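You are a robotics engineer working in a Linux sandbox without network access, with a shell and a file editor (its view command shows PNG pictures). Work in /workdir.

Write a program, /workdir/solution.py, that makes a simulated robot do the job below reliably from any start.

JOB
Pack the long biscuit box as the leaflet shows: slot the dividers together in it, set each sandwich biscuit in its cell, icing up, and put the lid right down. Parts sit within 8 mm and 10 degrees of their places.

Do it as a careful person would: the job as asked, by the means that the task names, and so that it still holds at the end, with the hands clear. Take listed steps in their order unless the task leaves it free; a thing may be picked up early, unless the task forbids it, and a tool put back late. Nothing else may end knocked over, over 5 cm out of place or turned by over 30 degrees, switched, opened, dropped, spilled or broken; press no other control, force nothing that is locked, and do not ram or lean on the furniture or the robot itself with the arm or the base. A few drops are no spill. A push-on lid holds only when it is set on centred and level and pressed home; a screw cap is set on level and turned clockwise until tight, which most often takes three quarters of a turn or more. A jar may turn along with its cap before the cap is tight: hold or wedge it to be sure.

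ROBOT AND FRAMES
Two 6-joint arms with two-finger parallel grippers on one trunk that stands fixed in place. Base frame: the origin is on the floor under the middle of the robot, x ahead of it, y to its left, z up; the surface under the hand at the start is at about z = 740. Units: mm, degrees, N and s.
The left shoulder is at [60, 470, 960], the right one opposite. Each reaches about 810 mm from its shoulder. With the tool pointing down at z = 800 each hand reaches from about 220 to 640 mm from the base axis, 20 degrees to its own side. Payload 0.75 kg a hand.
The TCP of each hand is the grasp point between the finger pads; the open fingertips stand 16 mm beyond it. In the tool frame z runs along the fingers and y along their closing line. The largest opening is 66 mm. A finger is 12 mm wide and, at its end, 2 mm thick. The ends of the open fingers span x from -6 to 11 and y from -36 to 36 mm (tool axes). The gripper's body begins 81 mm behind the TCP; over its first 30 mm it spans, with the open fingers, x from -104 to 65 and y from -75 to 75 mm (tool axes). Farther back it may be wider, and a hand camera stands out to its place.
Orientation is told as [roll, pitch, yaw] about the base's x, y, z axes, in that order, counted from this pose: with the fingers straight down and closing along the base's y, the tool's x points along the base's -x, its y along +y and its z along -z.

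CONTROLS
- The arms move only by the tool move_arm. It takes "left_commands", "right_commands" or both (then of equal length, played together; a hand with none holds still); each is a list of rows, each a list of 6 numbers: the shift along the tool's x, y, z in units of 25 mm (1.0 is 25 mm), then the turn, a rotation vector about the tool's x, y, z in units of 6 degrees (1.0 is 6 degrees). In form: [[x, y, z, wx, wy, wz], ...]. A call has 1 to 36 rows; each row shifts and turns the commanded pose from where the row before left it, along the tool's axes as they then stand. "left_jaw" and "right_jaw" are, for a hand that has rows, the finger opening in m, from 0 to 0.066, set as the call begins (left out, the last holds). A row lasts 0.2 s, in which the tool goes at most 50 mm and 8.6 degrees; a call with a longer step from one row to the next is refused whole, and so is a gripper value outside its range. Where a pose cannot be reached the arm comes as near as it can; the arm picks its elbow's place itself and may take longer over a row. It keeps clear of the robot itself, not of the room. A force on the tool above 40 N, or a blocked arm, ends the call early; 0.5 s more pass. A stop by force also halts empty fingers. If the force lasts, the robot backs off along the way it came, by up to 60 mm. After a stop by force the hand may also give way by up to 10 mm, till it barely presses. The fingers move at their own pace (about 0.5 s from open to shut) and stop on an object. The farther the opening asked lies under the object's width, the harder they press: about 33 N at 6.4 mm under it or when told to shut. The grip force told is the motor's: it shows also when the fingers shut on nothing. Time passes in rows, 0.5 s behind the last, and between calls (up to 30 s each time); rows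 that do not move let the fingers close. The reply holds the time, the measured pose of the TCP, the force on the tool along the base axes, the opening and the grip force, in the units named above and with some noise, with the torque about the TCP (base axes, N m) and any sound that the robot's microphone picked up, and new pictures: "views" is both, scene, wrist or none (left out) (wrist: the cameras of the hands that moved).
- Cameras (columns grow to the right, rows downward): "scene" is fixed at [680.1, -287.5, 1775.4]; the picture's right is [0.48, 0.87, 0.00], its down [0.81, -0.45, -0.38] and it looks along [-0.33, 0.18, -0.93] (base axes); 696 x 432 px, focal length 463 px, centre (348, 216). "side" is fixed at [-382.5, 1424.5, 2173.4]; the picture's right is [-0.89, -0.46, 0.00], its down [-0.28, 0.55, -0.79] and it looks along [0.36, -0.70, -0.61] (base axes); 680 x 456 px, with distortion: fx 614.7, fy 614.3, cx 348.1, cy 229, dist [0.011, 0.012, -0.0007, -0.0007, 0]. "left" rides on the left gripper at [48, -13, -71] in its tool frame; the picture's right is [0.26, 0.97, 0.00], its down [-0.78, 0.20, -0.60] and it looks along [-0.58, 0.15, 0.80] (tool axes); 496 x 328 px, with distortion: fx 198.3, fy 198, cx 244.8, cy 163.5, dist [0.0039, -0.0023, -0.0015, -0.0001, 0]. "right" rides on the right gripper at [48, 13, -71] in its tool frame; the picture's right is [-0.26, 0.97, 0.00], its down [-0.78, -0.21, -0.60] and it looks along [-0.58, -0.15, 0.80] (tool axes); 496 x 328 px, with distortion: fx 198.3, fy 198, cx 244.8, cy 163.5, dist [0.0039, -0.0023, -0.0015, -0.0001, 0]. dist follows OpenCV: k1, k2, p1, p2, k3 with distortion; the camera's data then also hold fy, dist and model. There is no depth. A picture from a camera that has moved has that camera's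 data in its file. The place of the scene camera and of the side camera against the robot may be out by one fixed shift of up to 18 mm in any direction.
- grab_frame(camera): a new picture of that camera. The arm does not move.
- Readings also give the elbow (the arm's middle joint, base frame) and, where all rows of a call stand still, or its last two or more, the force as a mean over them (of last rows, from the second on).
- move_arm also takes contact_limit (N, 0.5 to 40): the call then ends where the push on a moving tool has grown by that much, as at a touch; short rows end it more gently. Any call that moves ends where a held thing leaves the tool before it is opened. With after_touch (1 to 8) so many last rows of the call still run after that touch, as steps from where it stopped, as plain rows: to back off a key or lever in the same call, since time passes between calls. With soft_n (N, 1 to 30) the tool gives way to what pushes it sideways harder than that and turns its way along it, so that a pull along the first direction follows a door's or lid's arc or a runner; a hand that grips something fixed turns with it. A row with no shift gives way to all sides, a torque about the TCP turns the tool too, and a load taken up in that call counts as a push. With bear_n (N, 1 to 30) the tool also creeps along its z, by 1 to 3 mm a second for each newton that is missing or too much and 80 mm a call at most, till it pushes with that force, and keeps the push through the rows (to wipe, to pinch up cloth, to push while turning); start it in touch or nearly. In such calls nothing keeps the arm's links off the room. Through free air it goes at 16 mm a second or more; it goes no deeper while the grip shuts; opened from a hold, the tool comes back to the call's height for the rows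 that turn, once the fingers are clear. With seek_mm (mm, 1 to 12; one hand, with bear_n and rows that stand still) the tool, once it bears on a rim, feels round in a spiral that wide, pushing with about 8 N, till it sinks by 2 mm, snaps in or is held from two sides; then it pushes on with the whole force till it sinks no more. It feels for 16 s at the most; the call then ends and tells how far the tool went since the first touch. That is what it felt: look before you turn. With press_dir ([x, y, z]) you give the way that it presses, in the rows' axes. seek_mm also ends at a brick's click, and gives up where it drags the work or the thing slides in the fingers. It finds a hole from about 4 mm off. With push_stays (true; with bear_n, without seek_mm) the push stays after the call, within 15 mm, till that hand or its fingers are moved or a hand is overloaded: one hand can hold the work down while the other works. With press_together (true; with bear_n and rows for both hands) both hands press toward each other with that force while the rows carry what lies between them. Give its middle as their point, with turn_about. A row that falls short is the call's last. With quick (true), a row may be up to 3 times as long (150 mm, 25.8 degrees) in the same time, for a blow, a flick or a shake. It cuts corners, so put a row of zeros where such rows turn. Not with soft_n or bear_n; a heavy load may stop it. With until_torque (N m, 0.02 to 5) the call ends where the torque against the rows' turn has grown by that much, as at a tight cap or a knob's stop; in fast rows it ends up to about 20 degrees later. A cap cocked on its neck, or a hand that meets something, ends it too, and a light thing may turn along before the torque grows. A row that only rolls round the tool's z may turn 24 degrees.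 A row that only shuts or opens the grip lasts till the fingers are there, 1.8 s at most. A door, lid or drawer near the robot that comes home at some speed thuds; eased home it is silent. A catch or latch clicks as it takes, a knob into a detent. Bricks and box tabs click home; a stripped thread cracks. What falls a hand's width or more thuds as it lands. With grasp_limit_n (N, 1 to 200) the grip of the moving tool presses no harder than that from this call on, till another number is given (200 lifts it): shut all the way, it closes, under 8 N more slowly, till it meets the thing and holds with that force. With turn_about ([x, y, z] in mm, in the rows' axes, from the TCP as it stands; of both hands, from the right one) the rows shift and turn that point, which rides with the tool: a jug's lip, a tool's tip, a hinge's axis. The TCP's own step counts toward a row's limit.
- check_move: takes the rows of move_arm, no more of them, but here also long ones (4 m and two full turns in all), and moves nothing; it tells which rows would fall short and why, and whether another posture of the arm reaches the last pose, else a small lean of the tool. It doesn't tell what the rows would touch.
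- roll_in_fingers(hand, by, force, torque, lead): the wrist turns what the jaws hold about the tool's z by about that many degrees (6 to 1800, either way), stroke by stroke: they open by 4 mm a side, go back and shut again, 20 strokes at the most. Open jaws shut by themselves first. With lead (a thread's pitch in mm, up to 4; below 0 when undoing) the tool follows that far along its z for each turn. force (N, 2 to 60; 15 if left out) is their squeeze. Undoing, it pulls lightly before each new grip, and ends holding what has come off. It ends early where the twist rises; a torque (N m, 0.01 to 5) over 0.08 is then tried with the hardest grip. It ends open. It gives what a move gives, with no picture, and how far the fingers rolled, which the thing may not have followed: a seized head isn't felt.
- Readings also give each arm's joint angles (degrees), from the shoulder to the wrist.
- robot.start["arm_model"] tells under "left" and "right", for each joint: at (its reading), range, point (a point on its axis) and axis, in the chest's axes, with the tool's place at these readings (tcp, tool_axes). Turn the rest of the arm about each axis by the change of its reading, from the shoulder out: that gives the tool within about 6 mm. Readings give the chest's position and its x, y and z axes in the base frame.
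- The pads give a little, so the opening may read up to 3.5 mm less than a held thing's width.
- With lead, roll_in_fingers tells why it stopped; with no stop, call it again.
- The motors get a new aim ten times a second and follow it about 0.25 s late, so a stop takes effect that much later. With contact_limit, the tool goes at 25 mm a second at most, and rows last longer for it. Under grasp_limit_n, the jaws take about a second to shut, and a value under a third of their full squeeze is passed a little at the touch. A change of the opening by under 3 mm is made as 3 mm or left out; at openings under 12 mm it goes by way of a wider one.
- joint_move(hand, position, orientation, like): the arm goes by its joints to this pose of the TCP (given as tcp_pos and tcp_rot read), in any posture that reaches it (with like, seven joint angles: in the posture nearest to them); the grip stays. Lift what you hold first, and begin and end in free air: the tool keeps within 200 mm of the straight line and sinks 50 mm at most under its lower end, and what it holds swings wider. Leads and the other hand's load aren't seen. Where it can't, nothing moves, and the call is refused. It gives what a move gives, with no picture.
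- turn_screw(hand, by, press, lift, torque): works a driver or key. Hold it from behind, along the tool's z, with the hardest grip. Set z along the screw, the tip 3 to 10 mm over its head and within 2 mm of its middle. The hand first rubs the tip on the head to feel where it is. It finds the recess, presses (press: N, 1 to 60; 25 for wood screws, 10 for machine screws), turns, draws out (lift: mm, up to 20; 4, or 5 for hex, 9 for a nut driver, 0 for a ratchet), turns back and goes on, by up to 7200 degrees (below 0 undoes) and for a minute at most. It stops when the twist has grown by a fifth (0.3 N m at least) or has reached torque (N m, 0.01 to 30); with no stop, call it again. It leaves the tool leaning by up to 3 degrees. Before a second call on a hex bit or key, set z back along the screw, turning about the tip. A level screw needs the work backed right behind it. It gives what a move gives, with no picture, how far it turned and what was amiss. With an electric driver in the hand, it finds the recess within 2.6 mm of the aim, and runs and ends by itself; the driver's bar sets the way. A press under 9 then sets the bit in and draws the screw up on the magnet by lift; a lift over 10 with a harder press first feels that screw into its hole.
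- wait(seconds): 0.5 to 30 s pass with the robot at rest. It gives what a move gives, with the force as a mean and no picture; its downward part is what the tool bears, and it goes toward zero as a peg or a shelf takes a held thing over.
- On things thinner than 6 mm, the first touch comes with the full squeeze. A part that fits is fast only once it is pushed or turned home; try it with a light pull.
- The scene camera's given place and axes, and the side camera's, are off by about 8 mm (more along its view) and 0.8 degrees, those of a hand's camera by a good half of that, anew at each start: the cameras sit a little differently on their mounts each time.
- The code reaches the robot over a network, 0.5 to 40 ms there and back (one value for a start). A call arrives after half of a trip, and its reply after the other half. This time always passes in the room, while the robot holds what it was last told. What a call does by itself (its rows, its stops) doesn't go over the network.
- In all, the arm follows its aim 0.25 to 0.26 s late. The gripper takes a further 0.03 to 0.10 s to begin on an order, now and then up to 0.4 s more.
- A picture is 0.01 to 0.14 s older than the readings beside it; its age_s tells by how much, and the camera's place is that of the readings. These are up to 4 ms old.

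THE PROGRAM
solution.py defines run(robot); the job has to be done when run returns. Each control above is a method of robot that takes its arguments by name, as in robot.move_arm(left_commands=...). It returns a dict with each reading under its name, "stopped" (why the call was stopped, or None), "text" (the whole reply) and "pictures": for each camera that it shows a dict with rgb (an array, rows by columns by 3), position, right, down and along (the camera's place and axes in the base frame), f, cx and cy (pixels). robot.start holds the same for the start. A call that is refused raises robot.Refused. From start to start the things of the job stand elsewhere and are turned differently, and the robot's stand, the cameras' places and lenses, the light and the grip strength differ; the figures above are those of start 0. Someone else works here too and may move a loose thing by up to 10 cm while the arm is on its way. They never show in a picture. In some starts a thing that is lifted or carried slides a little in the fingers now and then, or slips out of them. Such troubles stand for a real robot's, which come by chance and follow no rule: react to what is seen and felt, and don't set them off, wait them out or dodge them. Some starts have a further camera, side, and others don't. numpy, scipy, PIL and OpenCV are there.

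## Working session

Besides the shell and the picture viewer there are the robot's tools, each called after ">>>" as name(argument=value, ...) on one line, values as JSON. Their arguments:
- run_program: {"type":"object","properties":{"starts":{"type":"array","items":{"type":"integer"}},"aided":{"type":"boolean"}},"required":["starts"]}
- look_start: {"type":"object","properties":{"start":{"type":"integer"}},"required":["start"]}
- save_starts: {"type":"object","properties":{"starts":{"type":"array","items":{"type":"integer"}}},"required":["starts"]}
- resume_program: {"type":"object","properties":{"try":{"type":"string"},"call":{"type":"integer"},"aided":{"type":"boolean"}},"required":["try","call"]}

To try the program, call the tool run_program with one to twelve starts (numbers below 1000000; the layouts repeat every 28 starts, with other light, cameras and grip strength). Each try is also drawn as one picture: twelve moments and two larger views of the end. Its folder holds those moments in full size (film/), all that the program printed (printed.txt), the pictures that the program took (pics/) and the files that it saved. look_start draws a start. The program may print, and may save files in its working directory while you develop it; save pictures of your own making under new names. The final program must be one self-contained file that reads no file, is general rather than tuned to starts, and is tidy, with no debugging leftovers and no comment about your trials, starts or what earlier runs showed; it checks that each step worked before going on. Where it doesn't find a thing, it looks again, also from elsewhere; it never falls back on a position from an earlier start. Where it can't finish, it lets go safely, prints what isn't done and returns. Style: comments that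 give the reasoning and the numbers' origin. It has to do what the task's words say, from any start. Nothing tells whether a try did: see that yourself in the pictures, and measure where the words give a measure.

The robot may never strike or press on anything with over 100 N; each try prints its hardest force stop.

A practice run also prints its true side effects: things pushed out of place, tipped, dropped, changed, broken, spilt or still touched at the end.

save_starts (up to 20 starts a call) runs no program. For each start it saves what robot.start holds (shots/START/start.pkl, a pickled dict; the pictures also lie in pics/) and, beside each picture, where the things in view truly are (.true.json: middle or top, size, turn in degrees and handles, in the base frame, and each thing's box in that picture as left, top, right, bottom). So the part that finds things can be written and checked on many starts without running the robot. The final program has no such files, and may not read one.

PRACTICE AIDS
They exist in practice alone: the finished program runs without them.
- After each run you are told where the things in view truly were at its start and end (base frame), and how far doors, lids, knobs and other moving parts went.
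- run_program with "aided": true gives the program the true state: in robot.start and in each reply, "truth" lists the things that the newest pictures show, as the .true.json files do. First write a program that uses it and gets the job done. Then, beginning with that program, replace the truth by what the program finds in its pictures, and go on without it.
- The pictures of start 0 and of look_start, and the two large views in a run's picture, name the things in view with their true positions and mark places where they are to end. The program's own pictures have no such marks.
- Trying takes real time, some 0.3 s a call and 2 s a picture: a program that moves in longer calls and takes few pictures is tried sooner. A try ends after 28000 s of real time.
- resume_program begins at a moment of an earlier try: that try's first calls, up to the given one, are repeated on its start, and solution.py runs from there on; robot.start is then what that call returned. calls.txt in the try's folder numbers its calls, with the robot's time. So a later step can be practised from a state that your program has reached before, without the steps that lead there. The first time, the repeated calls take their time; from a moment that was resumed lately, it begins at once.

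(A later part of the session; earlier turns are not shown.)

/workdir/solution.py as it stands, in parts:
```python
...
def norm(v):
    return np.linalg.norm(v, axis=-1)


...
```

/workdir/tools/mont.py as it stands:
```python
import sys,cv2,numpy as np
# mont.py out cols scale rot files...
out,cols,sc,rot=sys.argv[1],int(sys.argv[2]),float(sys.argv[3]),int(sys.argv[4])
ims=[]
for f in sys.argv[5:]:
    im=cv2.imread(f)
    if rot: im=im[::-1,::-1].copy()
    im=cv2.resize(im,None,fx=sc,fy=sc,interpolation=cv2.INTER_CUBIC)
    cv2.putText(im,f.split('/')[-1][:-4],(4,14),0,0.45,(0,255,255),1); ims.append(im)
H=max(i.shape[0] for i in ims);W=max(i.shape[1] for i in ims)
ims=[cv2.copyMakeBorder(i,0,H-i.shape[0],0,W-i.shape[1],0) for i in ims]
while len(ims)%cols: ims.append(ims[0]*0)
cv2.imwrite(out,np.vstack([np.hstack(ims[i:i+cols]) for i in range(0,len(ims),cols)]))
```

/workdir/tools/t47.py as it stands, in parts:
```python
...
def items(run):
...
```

>>> run_program(starts=[283,284,285,286,287,288,289,290,291,292,293,294])

```text
start 283: the program ran to its end; ended at 925 s after 561 calls; force stops 0; side effects: none; picture: runs/087_start283/film.png
truly, at the start (base frame, mm): long biscuit box middle [392.0, -104.0, 757.0], turned -89.0 degrees; long divider middle [340.0, -449.0, 759.0], turned -76.0 degrees; short divider middle [448.0, -345.0, 759.0], turned 14.0 degrees; short divider middle [460.0, -394.0, 759.0], turned 14.0 degrees; short divider middle [472.0, -443.0, 759.0], turned 14.0 degrees; short divider middle [484.0, -491.0, 759.0], turned 14.0 degrees; heart sandwich biscuit middle [388.0, 105.0, 754.0], turned -86.0 degrees; flower sandwich biscuit middle [312.0, 232.0, 754.0], turned -86.0 degrees; round sandwich biscuit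 middle [515.0, 181.0, 754.0], turned -86.0 degrees; heart sandwich biscuit middle [378.0, 237.0, 754.0], turned -86.0 degrees; flower sandwich biscuit middle [454.0, 110.0, 754.0], turned -86.0 degrees; flower sandwich biscuit middle [317.0, 166.0, 754.0], turned -86.0 degrees; heart sandwich biscuit middle [444.0, 242.0, 754.0], turned -86.0 degrees; round sandwich biscuit middle [519.0, 115.0, 754.0], turned -86.0 degrees; flower sandwich biscuit middle [383.0, 171.0, 754.0], turned -86.0 degrees; heart sandwich biscuit middle [322.0, 101.0, 754.0], turned -86.0 degrees
truly, at the end (base frame, mm): long biscuit box middle [397.0, -99.0, 757.0], turned -88.0 degrees; long divider middle [397.0, -98.0, 757.0], turned 92.0 degrees; short divider middle [399.0, -175.0, 757.0], turned -1.0 degrees; short divider middle [398.0, -124.0, 757.0], turned 1.0 degrees; short divider middle [396.0, -72.0, 757.0], turned 2.0 degrees; short divider middle [394.0, -20.0, 757.0], turned 5.0 degrees; heart sandwich biscuit middle [422.0, -150.0, 754.0], turned -88.0 degrees; flower sandwich biscuit middle [425.0, -201.0, 754.0], turned -88.0 degrees; round sandwich biscuit middle [424.0, -99.0, 754.0], turned -87.0 degrees; heart sandwich biscuit middle [374.0, -201.0, 754.0], turned -88.0 degrees; flower sandwich biscuit middle [420.0, -45.0, 754.0], turned -89.0 degrees; flower sandwich biscuit middle [372.0, -150.0, 754.0], turned -88.0 degrees; heart sandwich biscuit middle [369.0, -47.0, 754.0], turned -89.0 degrees; round sandwich biscuit middle [372.0, -99.0, 754.0], turned -87.0 degrees; flower sandwich biscuit middle [365.0, 3.0, 754.0], turned -88.0 degrees; heart sandwich biscuit middle [419.0, 7.0, 754.0], turned -87.0 degrees
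The box is packed and its lid is down.

start 284: the program ran to its end; ended at 1151 s after 693 calls; force stops 0; side effects: none; picture: runs/087_start284/film.png
truly, at the start (base frame, mm): long biscuit box middle [445.0, -66.0, 757.0], turned -96.0 degrees; long divider middle [424.0, -367.0, 759.0], turned -90.0 degrees; short divider middle [554.0, -293.0, 759.0], turned 0.0 degrees; short divider middle [554.0, -343.0, 759.0], turned 0.0 degrees; short divider middle [553.0, -393.0, 759.0], turned 0.0 degrees; short divider middle [553.0, -443.0, 759.0], turned 0.0 degrees; heart sandwich biscuit middle [457.0, 153.0, 754.0], turned -94.0 degrees; flower sandwich biscuit middle [400.0, 288.0, 754.0], turned -94.0 degrees; round sandwich biscuit middle [593.0, 210.0, 754.0], turned -94.0 degrees; heart sandwich biscuit middle [466.0, 284.0, 754.0], turned -94.0 degrees; flower sandwich biscuit middle [523.0, 148.0, 754.0], turned -94.0 degrees; flower sandwich biscuit middle [396.0, 223.0, 754.0], turned -94.0 degrees; heart sandwich biscuit middle [531.0, 280.0, 754.0], turned -94.0 degrees; round sandwich biscuit middle [589.0, 144.0, 754.0], turned -94.0 degrees; flower sandwich biscuit middle [461.0, 218.0, 754.0], turned -94.0 degrees; heart sandwich biscuit middle [391.0, 157.0, 754.0], turned -94.0 degrees
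truly, at the end (base frame, mm): long biscuit box middle [452.0, -53.0, 757.0], turned -96.0 degrees; long divider middle [451.0, -53.0, 757.0], turned -96.0 degrees; short divider middle [443.0, -131.0, 757.0], turned -9.0 degrees; short divider middle [459.0, 25.0, 757.0], turned -9.0 degrees; short divider middle [448.0, -79.0, 757.0], turned -6.0 degrees; short divider middle [454.0, -27.0, 757.0], turned -2.0 degrees; heart sandwich biscuit middle [430.0, 1.0, 754.0], turned -96.0 degrees; flower sandwich biscuit middle [466.0, -159.0, 754.0], turned -96.0 degrees; round sandwich biscuit middle [477.0, -56.0, 754.0], turned -95.0 degrees; heart sandwich biscuit middle [484.0, 48.0, 754.0], turned -97.0 degrees; flower sandwich biscuit middle [481.0, -3.0, 754.0], turned -96.0 degrees; flower sandwich biscuit middle [434.0, 52.0, 754.0], turned -96.0 degrees; heart sandwich biscuit middle [469.0, -110.0, 754.0], turned -97.0 degrees; round sandwich biscuit middle [428.0, -50.0, 754.0], turned -96.0 degrees; flower sandwich biscuit middle [420.0, -103.0, 754.0], turned -96.0 degrees; heart sandwich biscuit middle [414.0, -152.0, 754.0], turned -96.0 degrees
The box is packed and its lid is down.

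start 285: the program ran to its end; ended at 1234 s after 723 calls; force stops 0; side effects: none; picture: runs/087_start285/film.png
truly, at the start (base frame, mm): long biscuit box middle [469.0, -163.0, 757.0], turned -92.0 degrees; long divider middle [421.0, -495.0, 759.0], turned 111.0 degrees; short divider middle [583.0, -382.0, 759.0], turned 4.0 degrees; short divider middle [587.0, -432.0, 759.0], turned 4.0 degrees; short divider middle [590.0, -482.0, 759.0], turned 4.0 degrees; short divider middle [594.0, -532.0, 759.0], turned 4.0 degrees; heart sandwich biscuit middle [514.0, 57.0, 754.0], turned -85.0 degrees; flower sandwich biscuit middle [438.0, 184.0, 754.0], turned -85.0 degrees; round sandwich biscuit middle [641.0, 134.0, 754.0], turned -85.0 degrees; heart sandwich biscuit middle [504.0, 189.0, 754.0], turned -85.0 degrees; flower sandwich biscuit middle [580.0, 63.0, 754.0], turned -85.0 degrees; flower sandwich biscuit middle [443.0, 118.0, 754.0], turned -85.0 degrees; heart sandwich biscuit middle [570.0, 194.0, 754.0], turned -85.0 degrees; round sandwich biscuit middle [646.0, 68.0, 754.0], turned -85.0 degrees; flower sandwich biscuit middle [509.0, 123.0, 754.0], turned -85.0 degrees; heart sandwich biscuit middle [448.0, 52.0, 754.0], turned -85.0 degrees
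truly, at the end (base frame, mm): long biscuit box middle [472.0, -169.0, 757.0], turned -89.0 degrees; long divider middle [472.0, -169.0, 757.0], turned -89.0 degrees; short divider middle [473.0, -247.0, 757.0], turned 1.0 degrees; short divider middle [473.0, -195.0, 757.0], turned 0.0 degrees; short divider middle [472.0, -143.0, 757.0], turned 0.0 degrees; short divider middle [472.0, -91.0, 757.0], turned -1.0 degrees; heart sandwich biscuit middle [446.0, -273.0, 754.0], turned -89.0 degrees; flower sandwich biscuit middle [497.0, -118.0, 754.0], turned -89.0 degrees; round sandwich biscuit middle [498.0, -168.0, 754.0], turned -91.0 degrees; heart sandwich biscuit middle [445.0, -117.0, 754.0], turned -90.0 degrees; flower sandwich biscuit middle [445.0, -66.0, 754.0], turned -91.0 degrees; flower sandwich biscuit middle [445.0, -222.0, 754.0], turned -90.0 degrees; heart sandwich biscuit middle [500.0, -221.0, 754.0], turned -89.0 degrees; round sandwich biscuit middle [446.0, -169.0, 754.0], turned -90.0 degrees; flower sandwich biscuit middle [499.0, -271.0, 754.0], turned -89.0 degrees; heart sandwich biscuit middle [495.0, -65.0, 754.0], turned -89.0 degrees
The box is packed and its lid is down.

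start 286: the program ran to its end; ended at 914 s after 551 calls; force stops 0; side effects: none; picture: runs/087_start286/film.png
truly, at the start (base frame, mm): long biscuit box middle [365.0, -124.0, 757.0], turned -101.0 degrees; long divider middle [337.0, -433.0, 759.0], turned -91.0 degrees; short divider middle [468.0, -360.0, 759.0], turned -1.0 degrees; short divider middle [467.0, -410.0, 759.0], turned -1.0 degrees; short divider middle [467.0, -460.0, 759.0], turned -1.0 degrees; short divider middle [466.0, -510.0, 759.0], turned -1.0 degrees; heart sandwich biscuit middle [357.0, 143.0, 754.0], turned -104.0 degrees; flower sandwich biscuit middle [325.0, 286.0, 754.0], turned -104.0 degrees; round sandwich biscuit middle [501.0, 175.0, 754.0], turned -104.0 degrees; heart sandwich biscuit middle [389.0, 271.0, 754.0], turned -104.0 degrees; flower sandwich biscuit middle [421.0, 127.0, 754.0], turned -104.0 degrees; flower sandwich biscuit middle [309.0, 222.0, 754.0], turned -104.0 degrees; heart sandwich biscuit middle [453.0, 255.0, 754.0], turned -104.0 degrees; round sandwich biscuit middle [485.0, 111.0, 754.0], turned -104.0 degrees; flower sandwich biscuit middle [373.0, 207.0, 754.0], turned -104.0 degrees; heart sandwich biscuit middle [293.0, 158.0, 754.0], turned -104.0 degrees
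truly, at the end (base frame, mm): long biscuit box middle [370.0, -113.0, 757.0], turned -101.0 degrees; long divider middle [371.0, -113.0, 757.0], turned -101.0 degrees; short divider middle [355.0, -189.0, 757.0], turned -11.0 degrees; short divider middle [365.0, -138.0, 757.0], turned -12.0 degrees; short divider middle [386.0, -36.0, 757.0], turned -10.0 degrees; short divider middle [376.0, -87.0, 757.0], turned -14.0 degrees; heart sandwich biscuit middle [355.0, -56.0, 754.0], turned -102.0 degrees; flower sandwich biscuit middle [374.0, -221.0, 754.0], turned -101.0 degrees; round sandwich biscuit middle [399.0, -122.0, 754.0], turned -101.0 degrees; heart sandwich biscuit middle [388.0, -169.0, 754.0], turned -104.0 degrees; flower sandwich biscuit middle [405.0, -67.0, 754.0], turned -101.0 degrees; flower sandwich biscuit middle [334.0, -160.0, 754.0], turned -101.0 degrees; heart sandwich biscuit middle [414.0, -16.0, 754.0], turned -102.0 degrees; round sandwich biscuit middle [345.0, -107.0, 754.0], turned -101.0 degrees; flower sandwich biscuit middle [365.0, -8.0, 754.0], turned -102.0 degrees; heart sandwich biscuit middle [325.0, -209.0, 754.0], turned -101.0 degrees
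The box is packed and its lid is down.

start 287: the program ran to its end; ended at 1130 s after 673 calls; force stops 0; side effects: none; picture: runs/087_start287/film.png
truly, at the start (base frame, mm): long biscuit box middle [379.0, -155.0, 757.0], turned -82.0 degrees; long divider middle [379.0, -524.0, 759.0], turned -65.0 degrees; short divider middle [466.0, -401.0, 759.0], turned 25.0 degrees; short divider middle [487.0, -447.0, 759.0], turned 25.0 degrees; short divider middle [507.0, -492.0, 759.0], turned 25.0 degrees; short divider middle [528.0, -538.0, 759.0], turned 25.0 degrees; heart sandwich biscuit middle [393.0, 67.0, 754.0], turned -96.0 degrees; flower sandwich biscuit middle [342.0, 206.0, 754.0], turned -96.0 degrees; round sandwich biscuit middle [532.0, 119.0, 754.0], turned -96.0 degrees; heart sandwich biscuit middle [408.0, 199.0, 754.0], turned -96.0 degrees; flower sandwich biscuit middle [459.0, 60.0, 754.0], turned -96.0 degrees; flower sandwich biscuit middle [335.0, 140.0, 754.0], turned -96.0 degrees; heart sandwich biscuit middle [473.0, 192.0, 754.0], turned -96.0 degrees; round sandwich biscuit middle [525.0, 53.0, 754.0], turned -96.0 degrees; flower sandwich biscuit middle [401.0, 133.0, 754.0], turned -96.0 degrees; heart sandwich biscuit middle [328.0, 75.0, 754.0], turned -96.0 degrees
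truly, at the end (base frame, mm): long biscuit box middle [383.0, -156.0, 757.0], turned -82.0 degrees; long divider middle [382.0, -155.0, 757.0], turned 99.0 degrees; short divider middle [386.0, -180.0, 757.0], turned 8.0 degrees; short divider middle [378.0, -129.0, 757.0], turned 8.0 degrees; short divider middle [394.0, -232.0, 757.0], turned 8.0 degrees; short divider middle [371.0, -78.0, 757.0], turned 9.0 degrees; heart sandwich biscuit middle [413.0, -205.0, 754.0], turned -82.0 degrees; flower sandwich biscuit middle [402.0, -101.0, 754.0], turned -81.0 degrees; round sandwich biscuit middle [406.0, -152.0, 754.0], turned -81.0 degrees; heart sandwich biscuit middle [369.0, -259.0, 754.0], turned -82.0 degrees; flower sandwich biscuit middle [363.0, -205.0, 754.0], turned -80.0 degrees; flower sandwich biscuit middle [422.0, -252.0, 754.0], turned -82.0 degrees; heart sandwich biscuit middle [348.0, -106.0, 754.0], turned -81.0 degrees; round sandwich biscuit middle [356.0, -157.0, 754.0], turned -81.0 degrees; flower sandwich biscuit middle [340.0, -58.0, 754.0], turned -81.0 degrees; heart sandwich biscuit middle [392.0, -45.0, 754.0], turned -81.0 degrees
The box is packed and its lid is down.

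start 288: the program ran to its end; ended at 1033 s after 618 calls; force stops 0; side effects: none; picture: runs/087_start288/film.png
truly, at the start (base frame, mm): long biscuit box middle [372.0, -60.0, 757.0], turned -85.0 degrees; long divider middle [315.0, -402.0, 759.0], turned 93.0 degrees; short divider middle [495.0, -293.0, 759.0], turned 7.0 degrees; short divider middle [501.0, -342.0, 759.0], turned 7.0 degrees; short divider middle [506.0, -392.0, 759.0], turned 7.0 degrees; short divider middle [512.0, -442.0, 759.0], turned 7.0 degrees; heart sandwich biscuit middle [410.0, 176.0, 754.0], turned -76.0 degrees; flower sandwich biscuit middle [313.0, 287.0, 754.0], turned -76.0 degrees; round sandwich biscuit middle [522.0, 272.0, 754.0], turned -76.0 degrees; heart sandwich biscuit middle [377.0, 304.0, 754.0], turned -76.0 degrees; flower sandwich biscuit middle [474.0, 192.0, 754.0], turned -76.0 degrees; flower sandwich biscuit middle [330.0, 223.0, 754.0], turned -76.0 degrees; heart sandwich biscuit middle [441.0, 320.0, 754.0], turned -76.0 degrees; round sandwich biscuit middle [538.0, 208.0, 754.0], turned -76.0 degrees; flower sandwich biscuit middle [394.0, 240.0, 754.0], turned -76.0 degrees; heart sandwich biscuit middle [346.0, 159.0, 754.0], turned -76.0 degrees
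truly, at the end (base frame, mm): long biscuit box middle [373.0, -51.0, 757.0], turned -85.0 degrees; long divider middle [373.0, -51.0, 757.0], turned 96.0 degrees; short divider middle [381.0, -128.0, 757.0], turned 5.0 degrees; short divider middle [376.0, -76.0, 757.0], turned 6.0 degrees; short divider middle [371.0, -25.0, 757.0], turned 1.0 degrees; short divider middle [366.0, 27.0, 757.0], turned 5.0 degrees; heart sandwich biscuit middle [340.0, -1.0, 754.0], turned -85.0 degrees; flower sandwich biscuit middle [407.0, -151.0, 754.0], turned -85.0 degrees; round sandwich biscuit middle [349.0, -52.0, 754.0], turned -84.0 degrees; heart sandwich biscuit middle [389.0, 54.0, 754.0], turned -85.0 degrees; flower sandwich biscuit middle [352.0, -107.0, 754.0], turned -85.0 degrees; flower sandwich biscuit middle [337.0, 49.0, 754.0], turned -84.0 degrees; heart sandwich biscuit middle [404.0, -98.0, 754.0], turned -86.0 degrees; round sandwich biscuit middle [400.0, -47.0, 754.0], turned -85.0 degrees; flower sandwich biscuit middle [392.0, 4.0, 754.0], turned -85.0 degrees; heart sandwich biscuit middle [357.0, -155.0, 754.0], turned -84.0 degrees
The box is packed and its lid is down.

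start 289: the program ran to its end; ended at 1317 s after 811 calls; force stops 0; side effects: none; picture: runs/087_start289/film.png
truly, at the start (base frame, mm): long biscuit box middle [473.0, -119.0, 757.0], turned -99.0 degrees; long divider middle [443.0, -420.0, 759.0], turned -104.0 degrees; short divider middle [598.0, -411.0, 759.0], turned -24.0 degrees; short divider middle [578.0, -457.0, 759.0], turned -24.0 degrees; short divider middle [558.0, -503.0, 759.0], turned -24.0 degrees; short divider middle [538.0, -549.0, 759.0], turned -24.0 degrees; heart sandwich biscuit middle [522.0, 114.0, 754.0], turned -82.0 degrees; flower sandwich biscuit middle [438.0, 235.0, 754.0], turned -82.0 degrees; round sandwich biscuit middle [644.0, 197.0, 754.0], turned -82.0 degrees; heart sandwich biscuit middle [504.0, 244.0, 754.0], turned -82.0 degrees; flower sandwich biscuit middle [587.0, 122.0, 754.0], turned -82.0 degrees; flower sandwich biscuit middle [447.0, 170.0, 754.0], turned -82.0 degrees; heart sandwich biscuit middle [569.0, 253.0, 754.0], turned -82.0 degrees; round sandwich biscuit middle [652.0, 131.0, 754.0], turned -82.0 degrees; flower sandwich biscuit middle [513.0, 179.0, 754.0], turned -82.0 degrees; heart sandwich biscuit middle [456.0, 105.0, 754.0], turned -82.0 degrees
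truly, at the end (base frame, mm): long biscuit box middle [474.0, -111.0, 757.0], turned -98.0 degrees; long divider middle [474.0, -110.0, 757.0], turned -98.0 degrees; short divider middle [463.0, -187.0, 757.0], turned -10.0 degrees; short divider middle [478.0, -85.0, 757.0], turned -9.0 degrees; short divider middle [486.0, -33.0, 757.0], turned -8.0 degrees; short divider middle [470.0, -136.0, 757.0], turned -9.0 degrees; heart sandwich biscuit middle [456.0, -55.0, 754.0], turned -99.0 degrees; flower sandwich biscuit middle [486.0, -215.0, 754.0], turned -98.0 degrees; round sandwich biscuit middle [501.0, -114.0, 754.0], turned -98.0 degrees; heart sandwich biscuit middle [434.0, -207.0, 754.0], turned -97.0 degrees; flower sandwich biscuit middle [509.0, -63.0, 754.0], turned -99.0 degrees; flower sandwich biscuit middle [440.0, -157.0, 754.0], turned -98.0 degrees; heart sandwich biscuit middle [491.0, -166.0, 754.0], turned -99.0 degrees; round sandwich biscuit middle [447.0, -106.0, 754.0], turned -99.0 degrees; flower sandwich biscuit middle [462.0, -5.0, 754.0], turned -98.0 degrees; heart sandwich biscuit middle [517.0, -11.0, 754.0], turned -96.0 degrees
The box is packed and its lid is down.

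start 290: the program ran to its end; ended at 1066 s after 643 calls; force stops 0; side effects: none; picture: runs/087_start290/film.png
truly, at the start (base frame, mm): long biscuit box middle [375.0, -110.0, 757.0], turned -105.0 degrees; long divider middle [368.0, -447.0, 759.0], turned -84.0 degrees; short divider middle [489.0, -359.0, 759.0], turned 6.0 degrees; short divider middle [494.0, -409.0, 759.0], turned 6.0 degrees; short divider middle [499.0, -458.0, 759.0], turned 6.0 degrees; short divider middle [505.0, -508.0, 759.0], turned 6.0 degrees; heart sandwich biscuit middle [377.0, 119.0, 754.0], turned -89.0 degrees; flower sandwich biscuit middle [309.0, 250.0, 754.0], turned -89.0 degrees; round sandwich biscuit middle [508.0, 188.0, 754.0], turned -89.0 degrees; heart sandwich biscuit middle [375.0, 251.0, 754.0], turned -89.0 degrees; flower sandwich biscuit middle [443.0, 120.0, 754.0], turned -89.0 degrees; flower sandwich biscuit middle [310.0, 184.0, 754.0], turned -89.0 degrees; heart sandwich biscuit middle [441.0, 253.0, 754.0], turned -89.0 degrees; round sandwich biscuit middle [509.0, 122.0, 754.0], turned -89.0 degrees; flower sandwich biscuit middle [376.0, 185.0, 754.0], turned -89.0 degrees; heart sandwich biscuit middle [311.0, 118.0, 754.0], turned -89.0 degrees
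truly, at the end (base frame, mm): long biscuit box middle [375.0, -110.0, 757.0], turned -105.0 degrees; long divider middle [374.0, -109.0, 757.0], turned 75.0 degrees; short divider middle [354.0, -185.0, 757.0], turned -13.0 degrees; short divider middle [367.0, -135.0, 757.0], turned -17.0 degrees; short divider middle [381.0, -84.0, 757.0], turned -11.0 degrees; short divider middle [394.0, -34.0, 757.0], turned -15.0 degrees; heart sandwich biscuit middle [362.0, -52.0, 754.0], turned -105.0 degrees; flower sandwich biscuit middle [372.0, -214.0, 754.0], turned -105.0 degrees; round sandwich biscuit middle [350.0, -103.0, 754.0], turned -105.0 degrees; heart sandwich biscuit middle [319.0, -203.0, 754.0], turned -103.0 degrees; flower sandwich biscuit middle [412.0, -64.0, 754.0], turned -105.0 degrees; flower sandwich biscuit middle [334.0, -154.0, 754.0], turned -104.0 degrees; heart sandwich biscuit middle [384.0, -168.0, 754.0], turned -106.0 degrees; round sandwich biscuit middle [401.0, -114.0, 754.0], turned -104.0 degrees; flower sandwich biscuit middle [375.0, -4.0, 754.0], turned -105.0 degrees; heart sandwich biscuit middle [427.0, -13.0, 754.0], turned -104.0 degrees
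The box is packed and its lid is down.

start 291: the program ran to its end; ended at 1303 s after 777 calls; force stops 0; side effects: none; picture: runs/087_start291/film.png
truly, at the start (base frame, mm): long biscuit box middle [492.0, -148.0, 757.0], turned -87.0 degrees; long divider middle [432.0, -457.0, 759.0], turned -102.0 degrees; short divider middle [575.0, -411.0, 759.0], turned -12.0 degrees; short divider middle [564.0, -459.0, 759.0], turned -12.0 degrees; short divider middle [554.0, -508.0, 759.0], turned -12.0 degrees; short divider middle [544.0, -557.0, 759.0], turned -12.0 degrees; heart sandwich biscuit middle [488.0, 83.0, 754.0], turned -101.0 degrees; flower sandwich biscuit middle [449.0, 226.0, 754.0], turned -101.0 degrees; round sandwich biscuit middle [630.0, 122.0, 754.0], turned -101.0 degrees; heart sandwich biscuit middle [514.0, 213.0, 754.0], turned -101.0 degrees; flower sandwich biscuit middle [552.0, 70.0, 754.0], turned -101.0 degrees; flower sandwich biscuit middle [436.0, 161.0, 754.0], turned -101.0 degrees; heart sandwich biscuit middle [578.0, 200.0, 754.0], turned -101.0 degrees; round sandwich biscuit middle [617.0, 57.0, 754.0], turned -101.0 degrees; flower sandwich biscuit middle [501.0, 148.0, 754.0], turned -101.0 degrees; heart sandwich biscuit middle [423.0, 96.0, 754.0], turned -101.0 degrees
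truly, at the end (base frame, mm): long biscuit box middle [494.0, -139.0, 757.0], turned -88.0 degrees; long divider middle [494.0, -139.0, 757.0], turned -88.0 degrees; short divider middle [497.0, -218.0, 757.0], turned -2.0 degrees; short divider middle [495.0, -166.0, 757.0], turned 2.0 degrees; short divider middle [491.0, -62.0, 757.0], turned 2.0 degrees; short divider middle [493.0, -114.0, 757.0], turned 0.0 degrees; heart sandwich biscuit middle [471.0, -243.0, 754.0], turned -88.0 degrees; flower sandwich biscuit middle [517.0, -87.0, 754.0], turned -88.0 degrees; round sandwich biscuit middle [521.0, -139.0, 754.0], turned -87.0 degrees; heart sandwich biscuit middle [465.0, -87.0, 754.0], turned -87.0 degrees; flower sandwich biscuit middle [463.0, -40.0, 754.0], turned -88.0 degrees; flower sandwich biscuit middle [469.0, -191.0, 754.0], turned -88.0 degrees; heart sandwich biscuit middle [521.0, -192.0, 754.0], turned -88.0 degrees; round sandwich biscuit middle [467.0, -141.0, 754.0], turned -88.0 degrees; flower sandwich biscuit middle [523.0, -243.0, 754.0], turned -88.0 degrees; heart sandwich biscuit middle [515.0, -36.0, 754.0], turned -86.0 degrees
Trouble: the heart isn't where it was.
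The box is packed and its lid is down.

start 292: the program ran to its end; ended at 1078 s after 661 calls; force stops 0; side effects: none; picture: runs/087_start292/film.png
truly, at the start (base frame, mm): long biscuit box middle [381.0, -140.0, 757.0], turned -85.0 degrees; long divider middle [355.0, -490.0, 759.0], turned -75.0 degrees; short divider middle [462.0, -385.0, 759.0], turned 15.0 degrees; short divider middle [475.0, -433.0, 759.0], turned 15.0 degrees; short divider middle [487.0, -481.0, 759.0], turned 15.0 degrees; short divider middle [500.0, -530.0, 759.0], turned 15.0 degrees; heart sandwich biscuit middle [388.0, 78.0, 754.0], turned -96.0 degrees; flower sandwich biscuit middle [337.0, 217.0, 754.0], turned -96.0 degrees; round sandwich biscuit middle [526.0, 129.0, 754.0], turned -96.0 degrees; heart sandwich biscuit middle [402.0, 209.0, 754.0], turned -96.0 degrees; flower sandwich biscuit middle [453.0, 71.0, 754.0], turned -96.0 degrees; flower sandwich biscuit middle [329.0, 151.0, 754.0], turned -96.0 degrees; heart sandwich biscuit middle [468.0, 202.0, 754.0], turned -96.0 degrees; round sandwich biscuit middle [519.0, 63.0, 754.0], turned -96.0 degrees; flower sandwich biscuit middle [395.0, 144.0, 754.0], turned -96.0 degrees; heart sandwich biscuit middle [322.0, 85.0, 754.0], turned -96.0 degrees
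truly, at the end (base frame, mm): long biscuit box middle [385.0, -133.0, 757.0], turned -86.0 degrees; long divider middle [386.0, -132.0, 757.0], turned 94.0 degrees; short divider middle [380.0, -55.0, 757.0], turned -3.0 degrees; short divider middle [392.0, -210.0, 757.0], turned 5.0 degrees; short divider middle [388.0, -158.0, 757.0], turned 4.0 degrees; short divider middle [384.0, -106.0, 757.0], turned 4.0 degrees; heart sandwich biscuit middle [416.0, -184.0, 754.0], turned -85.0 degrees; flower sandwich biscuit middle [417.0, -234.0, 754.0], turned -85.0 degrees; round sandwich biscuit middle [412.0, -133.0, 754.0], turned -86.0 degrees; heart sandwich biscuit middle [365.0, -237.0, 754.0], turned -85.0 degrees; flower sandwich biscuit middle [407.0, -80.0, 754.0], turned -84.0 degrees; flower sandwich biscuit middle [363.0, -187.0, 754.0], turned -85.0 degrees; heart sandwich biscuit middle [352.0, -81.0, 754.0], turned -88.0 degrees; round sandwich biscuit middle [359.0, -135.0, 754.0], turned -85.0 degrees; flower sandwich biscuit middle [350.0, -32.0, 754.0], turned -85.0 degrees; heart sandwich biscuit middle [403.0, -29.0, 754.0], turned -85.0 degrees
Trouble: the left arm has stopped short: it is held back.
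Trouble: the left arm has stopped short: it is held back.
The box is packed and its lid is down.

start 293: the program ran to its end; ended at 1174 s after 696 calls; force stops 0; side effects: none; picture: runs/087_start293/film.png
truly, at the start (base frame, mm): long biscuit box middle [371.0, -177.0, 757.0], turned -80.0 degrees; long divider middle [368.0, -480.0, 759.0], turned -98.0 degrees; short divider middle [507.0, -423.0, 759.0], turned -8.0 degrees; short divider middle [500.0, -473.0, 759.0], turned -8.0 degrees; short divider middle [493.0, -522.0, 759.0], turned -8.0 degrees; short divider middle [487.0, -572.0, 759.0], turned -8.0 degrees; heart sandwich biscuit middle [415.0, 62.0, 754.0], turned -78.0 degrees; flower sandwich biscuit middle [323.0, 177.0, 754.0], turned -78.0 degrees; round sandwich biscuit middle [530.0, 155.0, 754.0], turned -78.0 degrees; heart sandwich biscuit middle [387.0, 191.0, 754.0], turned -78.0 degrees; flower sandwich biscuit middle [480.0, 76.0, 754.0], turned -78.0 degrees; flower sandwich biscuit middle [337.0, 113.0, 754.0], turned -78.0 degrees; heart sandwich biscuit middle [452.0, 205.0, 754.0], turned -78.0 degrees; round sandwich biscuit middle [544.0, 90.0, 754.0], turned -78.0 degrees; flower sandwich biscuit middle [401.0, 127.0, 754.0], turned -78.0 degrees; heart sandwich biscuit middle [351.0, 48.0, 754.0], turned -78.0 degrees
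truly, at the end (base frame, mm): long biscuit box middle [375.0, -179.0, 757.0], turned -79.0 degrees; long divider middle [375.0, -180.0, 757.0], turned -79.0 degrees; short divider middle [390.0, -256.0, 757.0], turned 11.0 degrees; short divider middle [380.0, -205.0, 757.0], turned 10.0 degrees; short divider middle [370.0, -154.0, 757.0], turned 10.0 degrees; short divider middle [361.0, -103.0, 757.0], turned 8.0 degrees; heart sandwich biscuit middle [411.0, -224.0, 754.0], turned -80.0 degrees; flower sandwich biscuit middle [420.0, -275.0, 754.0], turned -80.0 degrees; round sandwich biscuit middle [401.0, -174.0, 754.0], turned -79.0 degrees; heart sandwich biscuit middle [366.0, -286.0, 754.0], turned -79.0 degrees; flower sandwich biscuit middle [358.0, -235.0, 754.0], turned -78.0 degrees; flower sandwich biscuit middle [391.0, -123.0, 754.0], turned -78.0 degrees; heart sandwich biscuit middle [341.0, -134.0, 754.0], turned -81.0 degrees; round sandwich biscuit middle [349.0, -185.0, 754.0], turned -80.0 degrees; flower sandwich biscuit middle [329.0, -81.0, 754.0], turned -79.0 degrees; heart sandwich biscuit middle [380.0, -74.0, 754.0], turned -78.0 degrees
Trouble: the round biscuit isn't where it was.
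The box is packed and its lid is down.

start 294: the program ran to its end; ended at 875 s after 534 calls; force stops 0; side effects: none; picture: runs/087_start294/film.png
truly, at the start (base frame, mm): long biscuit box middle [374.0, 8.0, 757.0], turned -84.0 degrees; long divider middle [343.0, -357.0, 759.0], turned -83.0 degrees; short divider middle [463.0, -267.0, 759.0], turned 7.0 degrees; short divider middle [469.0, -317.0, 759.0], turned 7.0 degrees; short divider middle [475.0, -367.0, 759.0], turned 7.0 degrees; short divider middle [481.0, -416.0, 759.0], turned 7.0 degrees; heart sandwich biscuit middle [375.0, 214.0, 754.0], turned -93.0 degrees; flower sandwich biscuit middle [315.0, 349.0, 754.0], turned -93.0 degrees; round sandwich biscuit middle [510.0, 273.0, 754.0], turned -93.0 degrees; heart sandwich biscuit middle [381.0, 345.0, 754.0], turned -93.0 degrees; flower sandwich biscuit middle [440.0, 210.0, 754.0], turned -93.0 degrees; flower sandwich biscuit middle [312.0, 283.0, 754.0], turned -93.0 degrees; heart sandwich biscuit middle [447.0, 342.0, 754.0], turned -93.0 degrees; round sandwich biscuit middle [506.0, 207.0, 754.0], turned -93.0 degrees; flower sandwich biscuit middle [378.0, 279.0, 754.0], turned -93.0 degrees; heart sandwich biscuit middle [309.0, 217.0, 754.0], turned -93.0 degrees
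truly, at the end (base frame, mm): long biscuit box middle [362.0, -12.0, 757.0], turned -77.0 degrees; long divider middle [363.0, -11.0, 757.0], turned -77.0 degrees; short divider middle [345.0, 65.0, 757.0], turned 13.0 degrees; short divider middle [381.0, -87.0, 757.0], turned 13.0 degrees; short divider middle [357.0, 14.0, 757.0], turned 13.0 degrees; short divider middle [369.0, -36.0, 757.0], turned 17.0 degrees; heart sandwich biscuit middle [360.0, -117.0, 754.0], turned -76.0 degrees; flower sandwich biscuit middle [375.0, 48.0, 754.0], turned -77.0 degrees; round sandwich biscuit middle [387.0, -1.0, 754.0], turned -76.0 degrees; heart sandwich biscuit middle [364.0, 98.0, 754.0], turned -76.0 degrees; flower sandwich biscuit middle [411.0, -104.0, 754.0], turned -76.0 degrees; flower sandwich biscuit middle [314.0, 86.0, 754.0], turned -77.0 degrees; heart sandwich biscuit middle [396.0, -53.0, 754.0], turned -77.0 degrees; round sandwich biscuit middle [337.0, -16.0, 754.0], turned -77.0 degrees; flower sandwich biscuit middle [347.0, -67.0, 754.0], turned -76.0 degrees; heart sandwich biscuit middle [326.0, 37.0, 754.0], turned -78.0 degrees
The box is packed and its lid is down.
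```

```bash
cd /workdir && cat > /tmp/chk.py <<'EOF'
import numpy as np
E={283:"397 -99 -88;397 -98 92;399 -175 -1;398 -124 1;396 -72 2;394 -20 5;422 -150 -88;425 -201 -88;424 -99 -87;374 -201 -88;420 -45 -89;372 -150 -88;369 -47 -89;372 -99 -87;365 3 -88;419 7 -87",
284:"452 -53 -96;451 -53 -96;443 -131 -9;459 25 -9;448 -79 -6;454 -27 -2;430 1 -96;466 -159 -96;477 -56 -95;484 48 -97;481 -3 -96;434 52 -96;469 -110 -97;428 -50 -96;420 -103 -96;414 -152 -96",
285:"472 -169 -89;472 -169 -89;473 -247 1;473 -195 0;472 -143 0;472 -91 -1;446 -273 -89;497 -118 -89;498 -168 -91;445 -117 -90;445 -66 -91;445 -222 -90;500 -221 -89;446 -169 -90;499 -271 -89;495 -65 -89",
286:"370 -113 -101;371 -113 -101;355 -189 -11;365 -138 -12;386 -36 -10;376 -87 -14;355 -56 -102;374 -221 -101;399 -122 -101;388 -169 -104;405 -67 -101;334 -160 -101;414 -16 -102;345 -107 -101;365 -8 -102;325 -209 -101",
287:"383 -156 -82;382 -155 99;386 -180 8;378 -129 8;394 -232 8;371 -78 9;413 -205 -82;402 -101 -81;406 -152 -81;369 -259 -82;363 -205 -80;422 -252 -82;348 -106 -81;356 -157 -81;340 -58 -81;392 -45 -81",
288:"373 -51 -85;373 -51 96;381 -128 5;376 -76 6;371 -25 1;366 27 5;340 -1 -85;407 -151 -85;349 -52 -84;389 54 -85;352 -107 -85;337 49 -84;404 -98 -86;400 -47 -85;392 4 -85;357 -155 -84",
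289:"474 -111 -98;474 -110 -98;463 -187 -10;478 -85 -9;486 -33 -8;470 -136 -9;456 -55 -99;486 -215 -98;501 -114 -98;434 -207 -97;509 -63 -99;440 -157 -98;491 -166 -99;447 -106 -99;462 -5 -98;517 -11 -96",
290:"375 -110 -105;374 -109 75;354 -185 -13;367 -135 -17;381 -84 -11;394 -34 -15;362 -52 -105;372 -214 -105;350 -103 -105;319 -203 -103;412 -64 -105;334 -154 -104;384 -168 -106;401 -114 -104;375 -4 -105;427 -13 -104",
291:"494 -139 -88;494 -139 -88;497 -218 -2;495 -166 2;491 -62 2;493 -114 0;471 -243 -88;517 -87 -88;521 -139 -87;465 -87 -87;463 -40 -88;469 -191 -88;521 -192 -88;467 -141 -88;523 -243 -88;515 -36 -86",
292:"385 -133 -86;386 -132 94;380 -55 -3;392 -210 5;388 -158 4;384 -106 4;416 -184 -85;417 -234 -85;412 -133 -86;365 -237 -85;407 -80 -84;363 -187 -85;352 -81 -88;359 -135 -85;350 -32 -85;403 -29 -85",
293:"375 -179 -79;375 -180 -79;390 -256 11;380 -205 10;370 -154 10;361 -103 8;411 -224 -80;420 -275 -80;401 -174 -79;366 -286 -79;358 -235 -78;391 -123 -78;341 -134 -81;349 -185 -80;329 -81 -79;380 -74 -78",
294:"362 -12 -77;363 -11 -77;345 65 13;381 -87 13;357 14 13;369 -36 17;360 -117 -76;375 48 -77;387 -1 -76;364 98 -76;411 -104 -76;314 86 -77;396 -53 -77;337 -16 -77;347 -67 -76;326 37 -78"}
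K="LSSSShfrhffhrfh";seats={'L':[(0,0)],'S':[(0,y) for y in(-78,-26,26,78)],'h':[],'f':[],'r':[]}
for x,row in((26,'hfrhf'),(-26,'fhrfh')):
    for i,k in enumerate(row): seats[k].append((x,104-52*i))
for s,t in E.items():
    A=np.array([p.split() for p in t.split(';')],float);b=A[0];a=np.radians(b[2]+90);R=np.array([[np.cos(a),np.sin(a)],[-np.sin(a),np.cos(a)]])
    d=[];y=[];used=set()
    for k,p in zip(K,A[1:]):
        e=np.linalg.norm(np.array(seats[k])-R@(p[:2]-b[:2]),axis=1);d.append(e.min());used.add((k,e.argmin()))
        P=180 if k in'LS' else 360;y.append(abs((p[2]-b[2]-90*(k=='S')+P/2)%P-P/2))
    print(s,len(used),'seats filled; worst',round(max(d),1),'mm',max(y),'deg')
EOF
python3 /tmp/chk.py; python3 tools/mont.py v/a.png 4 0.65 1 $(for s in $(seq 283 294); do ls runs/087_start$s/pics/*_[lr]*.png | sort -V | tail -1; done); md5sum solution.py final_087.py; grep -n "open(\|pickle\|import " solution.py
```

```text
283 15 seats filled; worst 2.9 mm 3.0 deg
284 15 seats filled; worst 4.7 mm 4.0 deg
285 15 seats filled; worst 2.0 mm 2.0 deg
286 15 seats filled; worst 5.3 mm 3.0 deg
287 15 seats filled; worst 6.3 mm 2.0 deg
288 15 seats filled; worst 2.6 mm 4.0 deg
289 15 seats filled; worst 3.4 mm 2.0 deg
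290 15 seats filled; worst 4.0 mm 4.0 deg
291 15 seats filled; worst 4.3 mm 4.0 deg
292 15 seats filled; worst 3.9 mm 7.0 deg
293 15 seats filled; worst 3.3 mm 3.0 deg
294 15 seats filled; worst 5.2 mm 4.0 deg
a486b310e1c51cfbe03c55ef63a47c84  solution.py
a486b310e1c51cfbe03c55ef63a47c84  final_087.py
9:import contextlib
10:import copy
11:import itertools
13:import cv2
14:import numpy as np
15:from scipy.linalg import block_diag
16:from scipy.spatial import ConvexHull
17:from scipy.spatial.transform import Rotation
```

View /workdir/v/a.png

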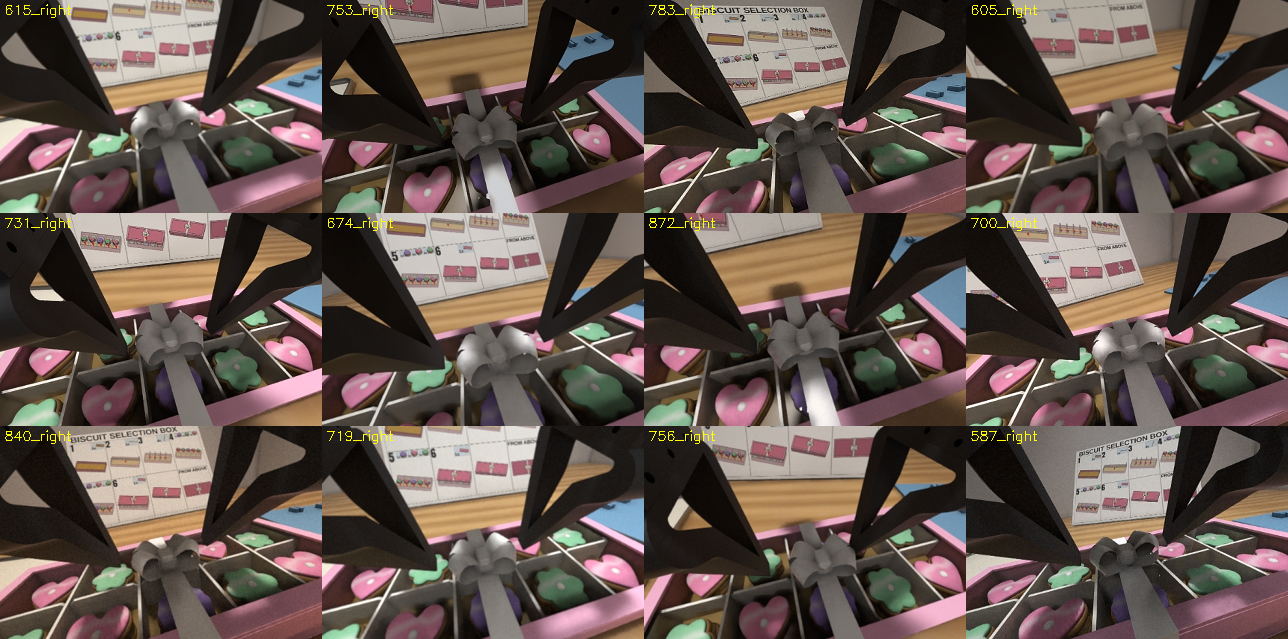

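View /workdir/runs/087_start292/film.png

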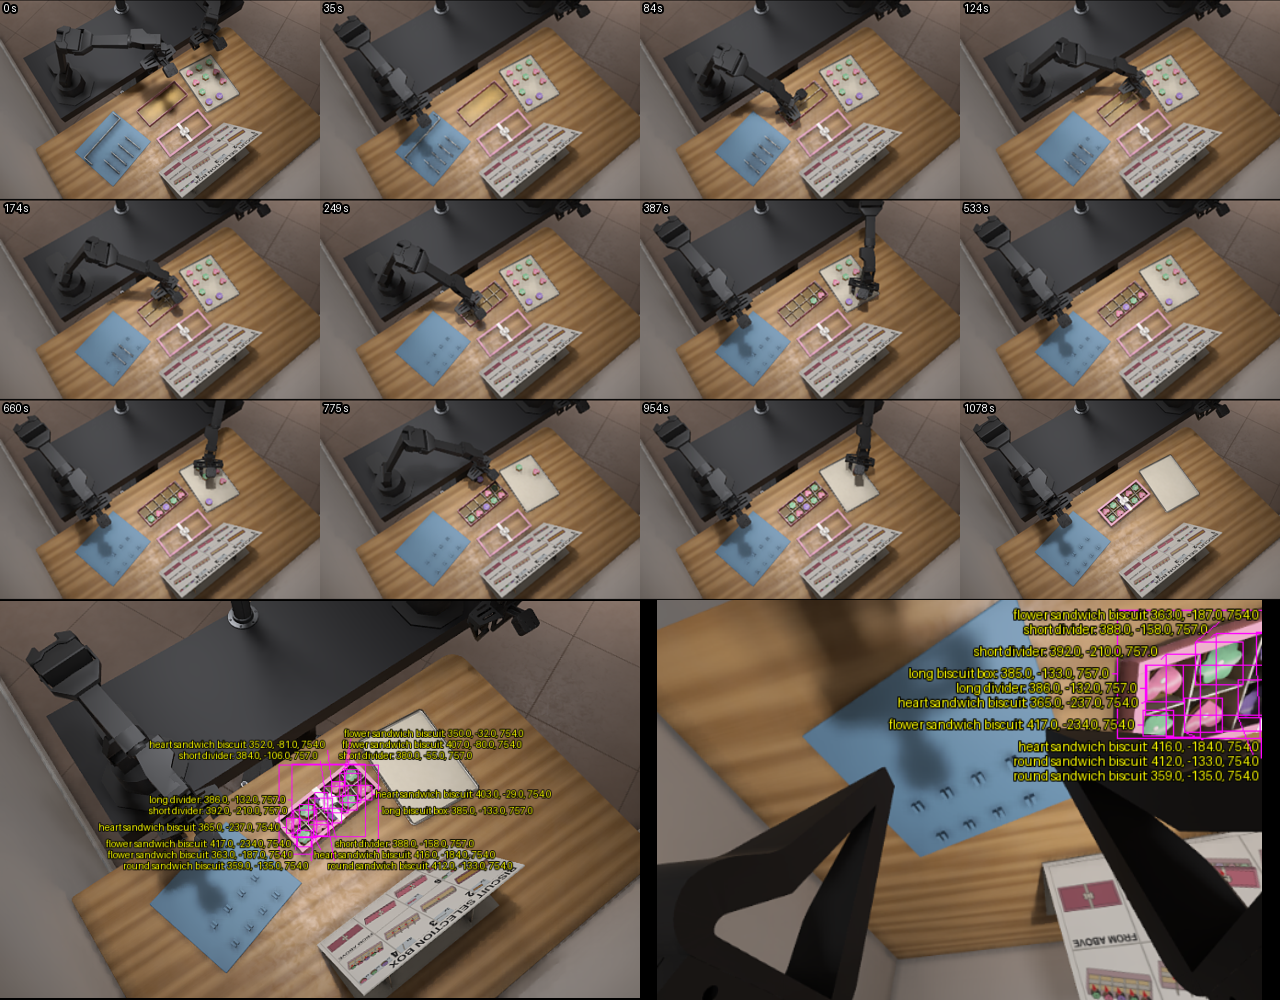

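```bash
cd /workdir && md5sum solution.py final_087.py && python3 -c "import ast;ast.parse(open('solution.py').read());print('parses')" && (grep -nE "open\(|pickle|truth|imread|imwrite|np\.load|np\.save" solution.py || echo "no file access or truth use")
```

```text
a486b310e1c51cfbe03c55ef63a47c84  solution.py
a486b310e1c51cfbe03c55ef63a47c84  final_087.py
parses
no file access or truth use
```

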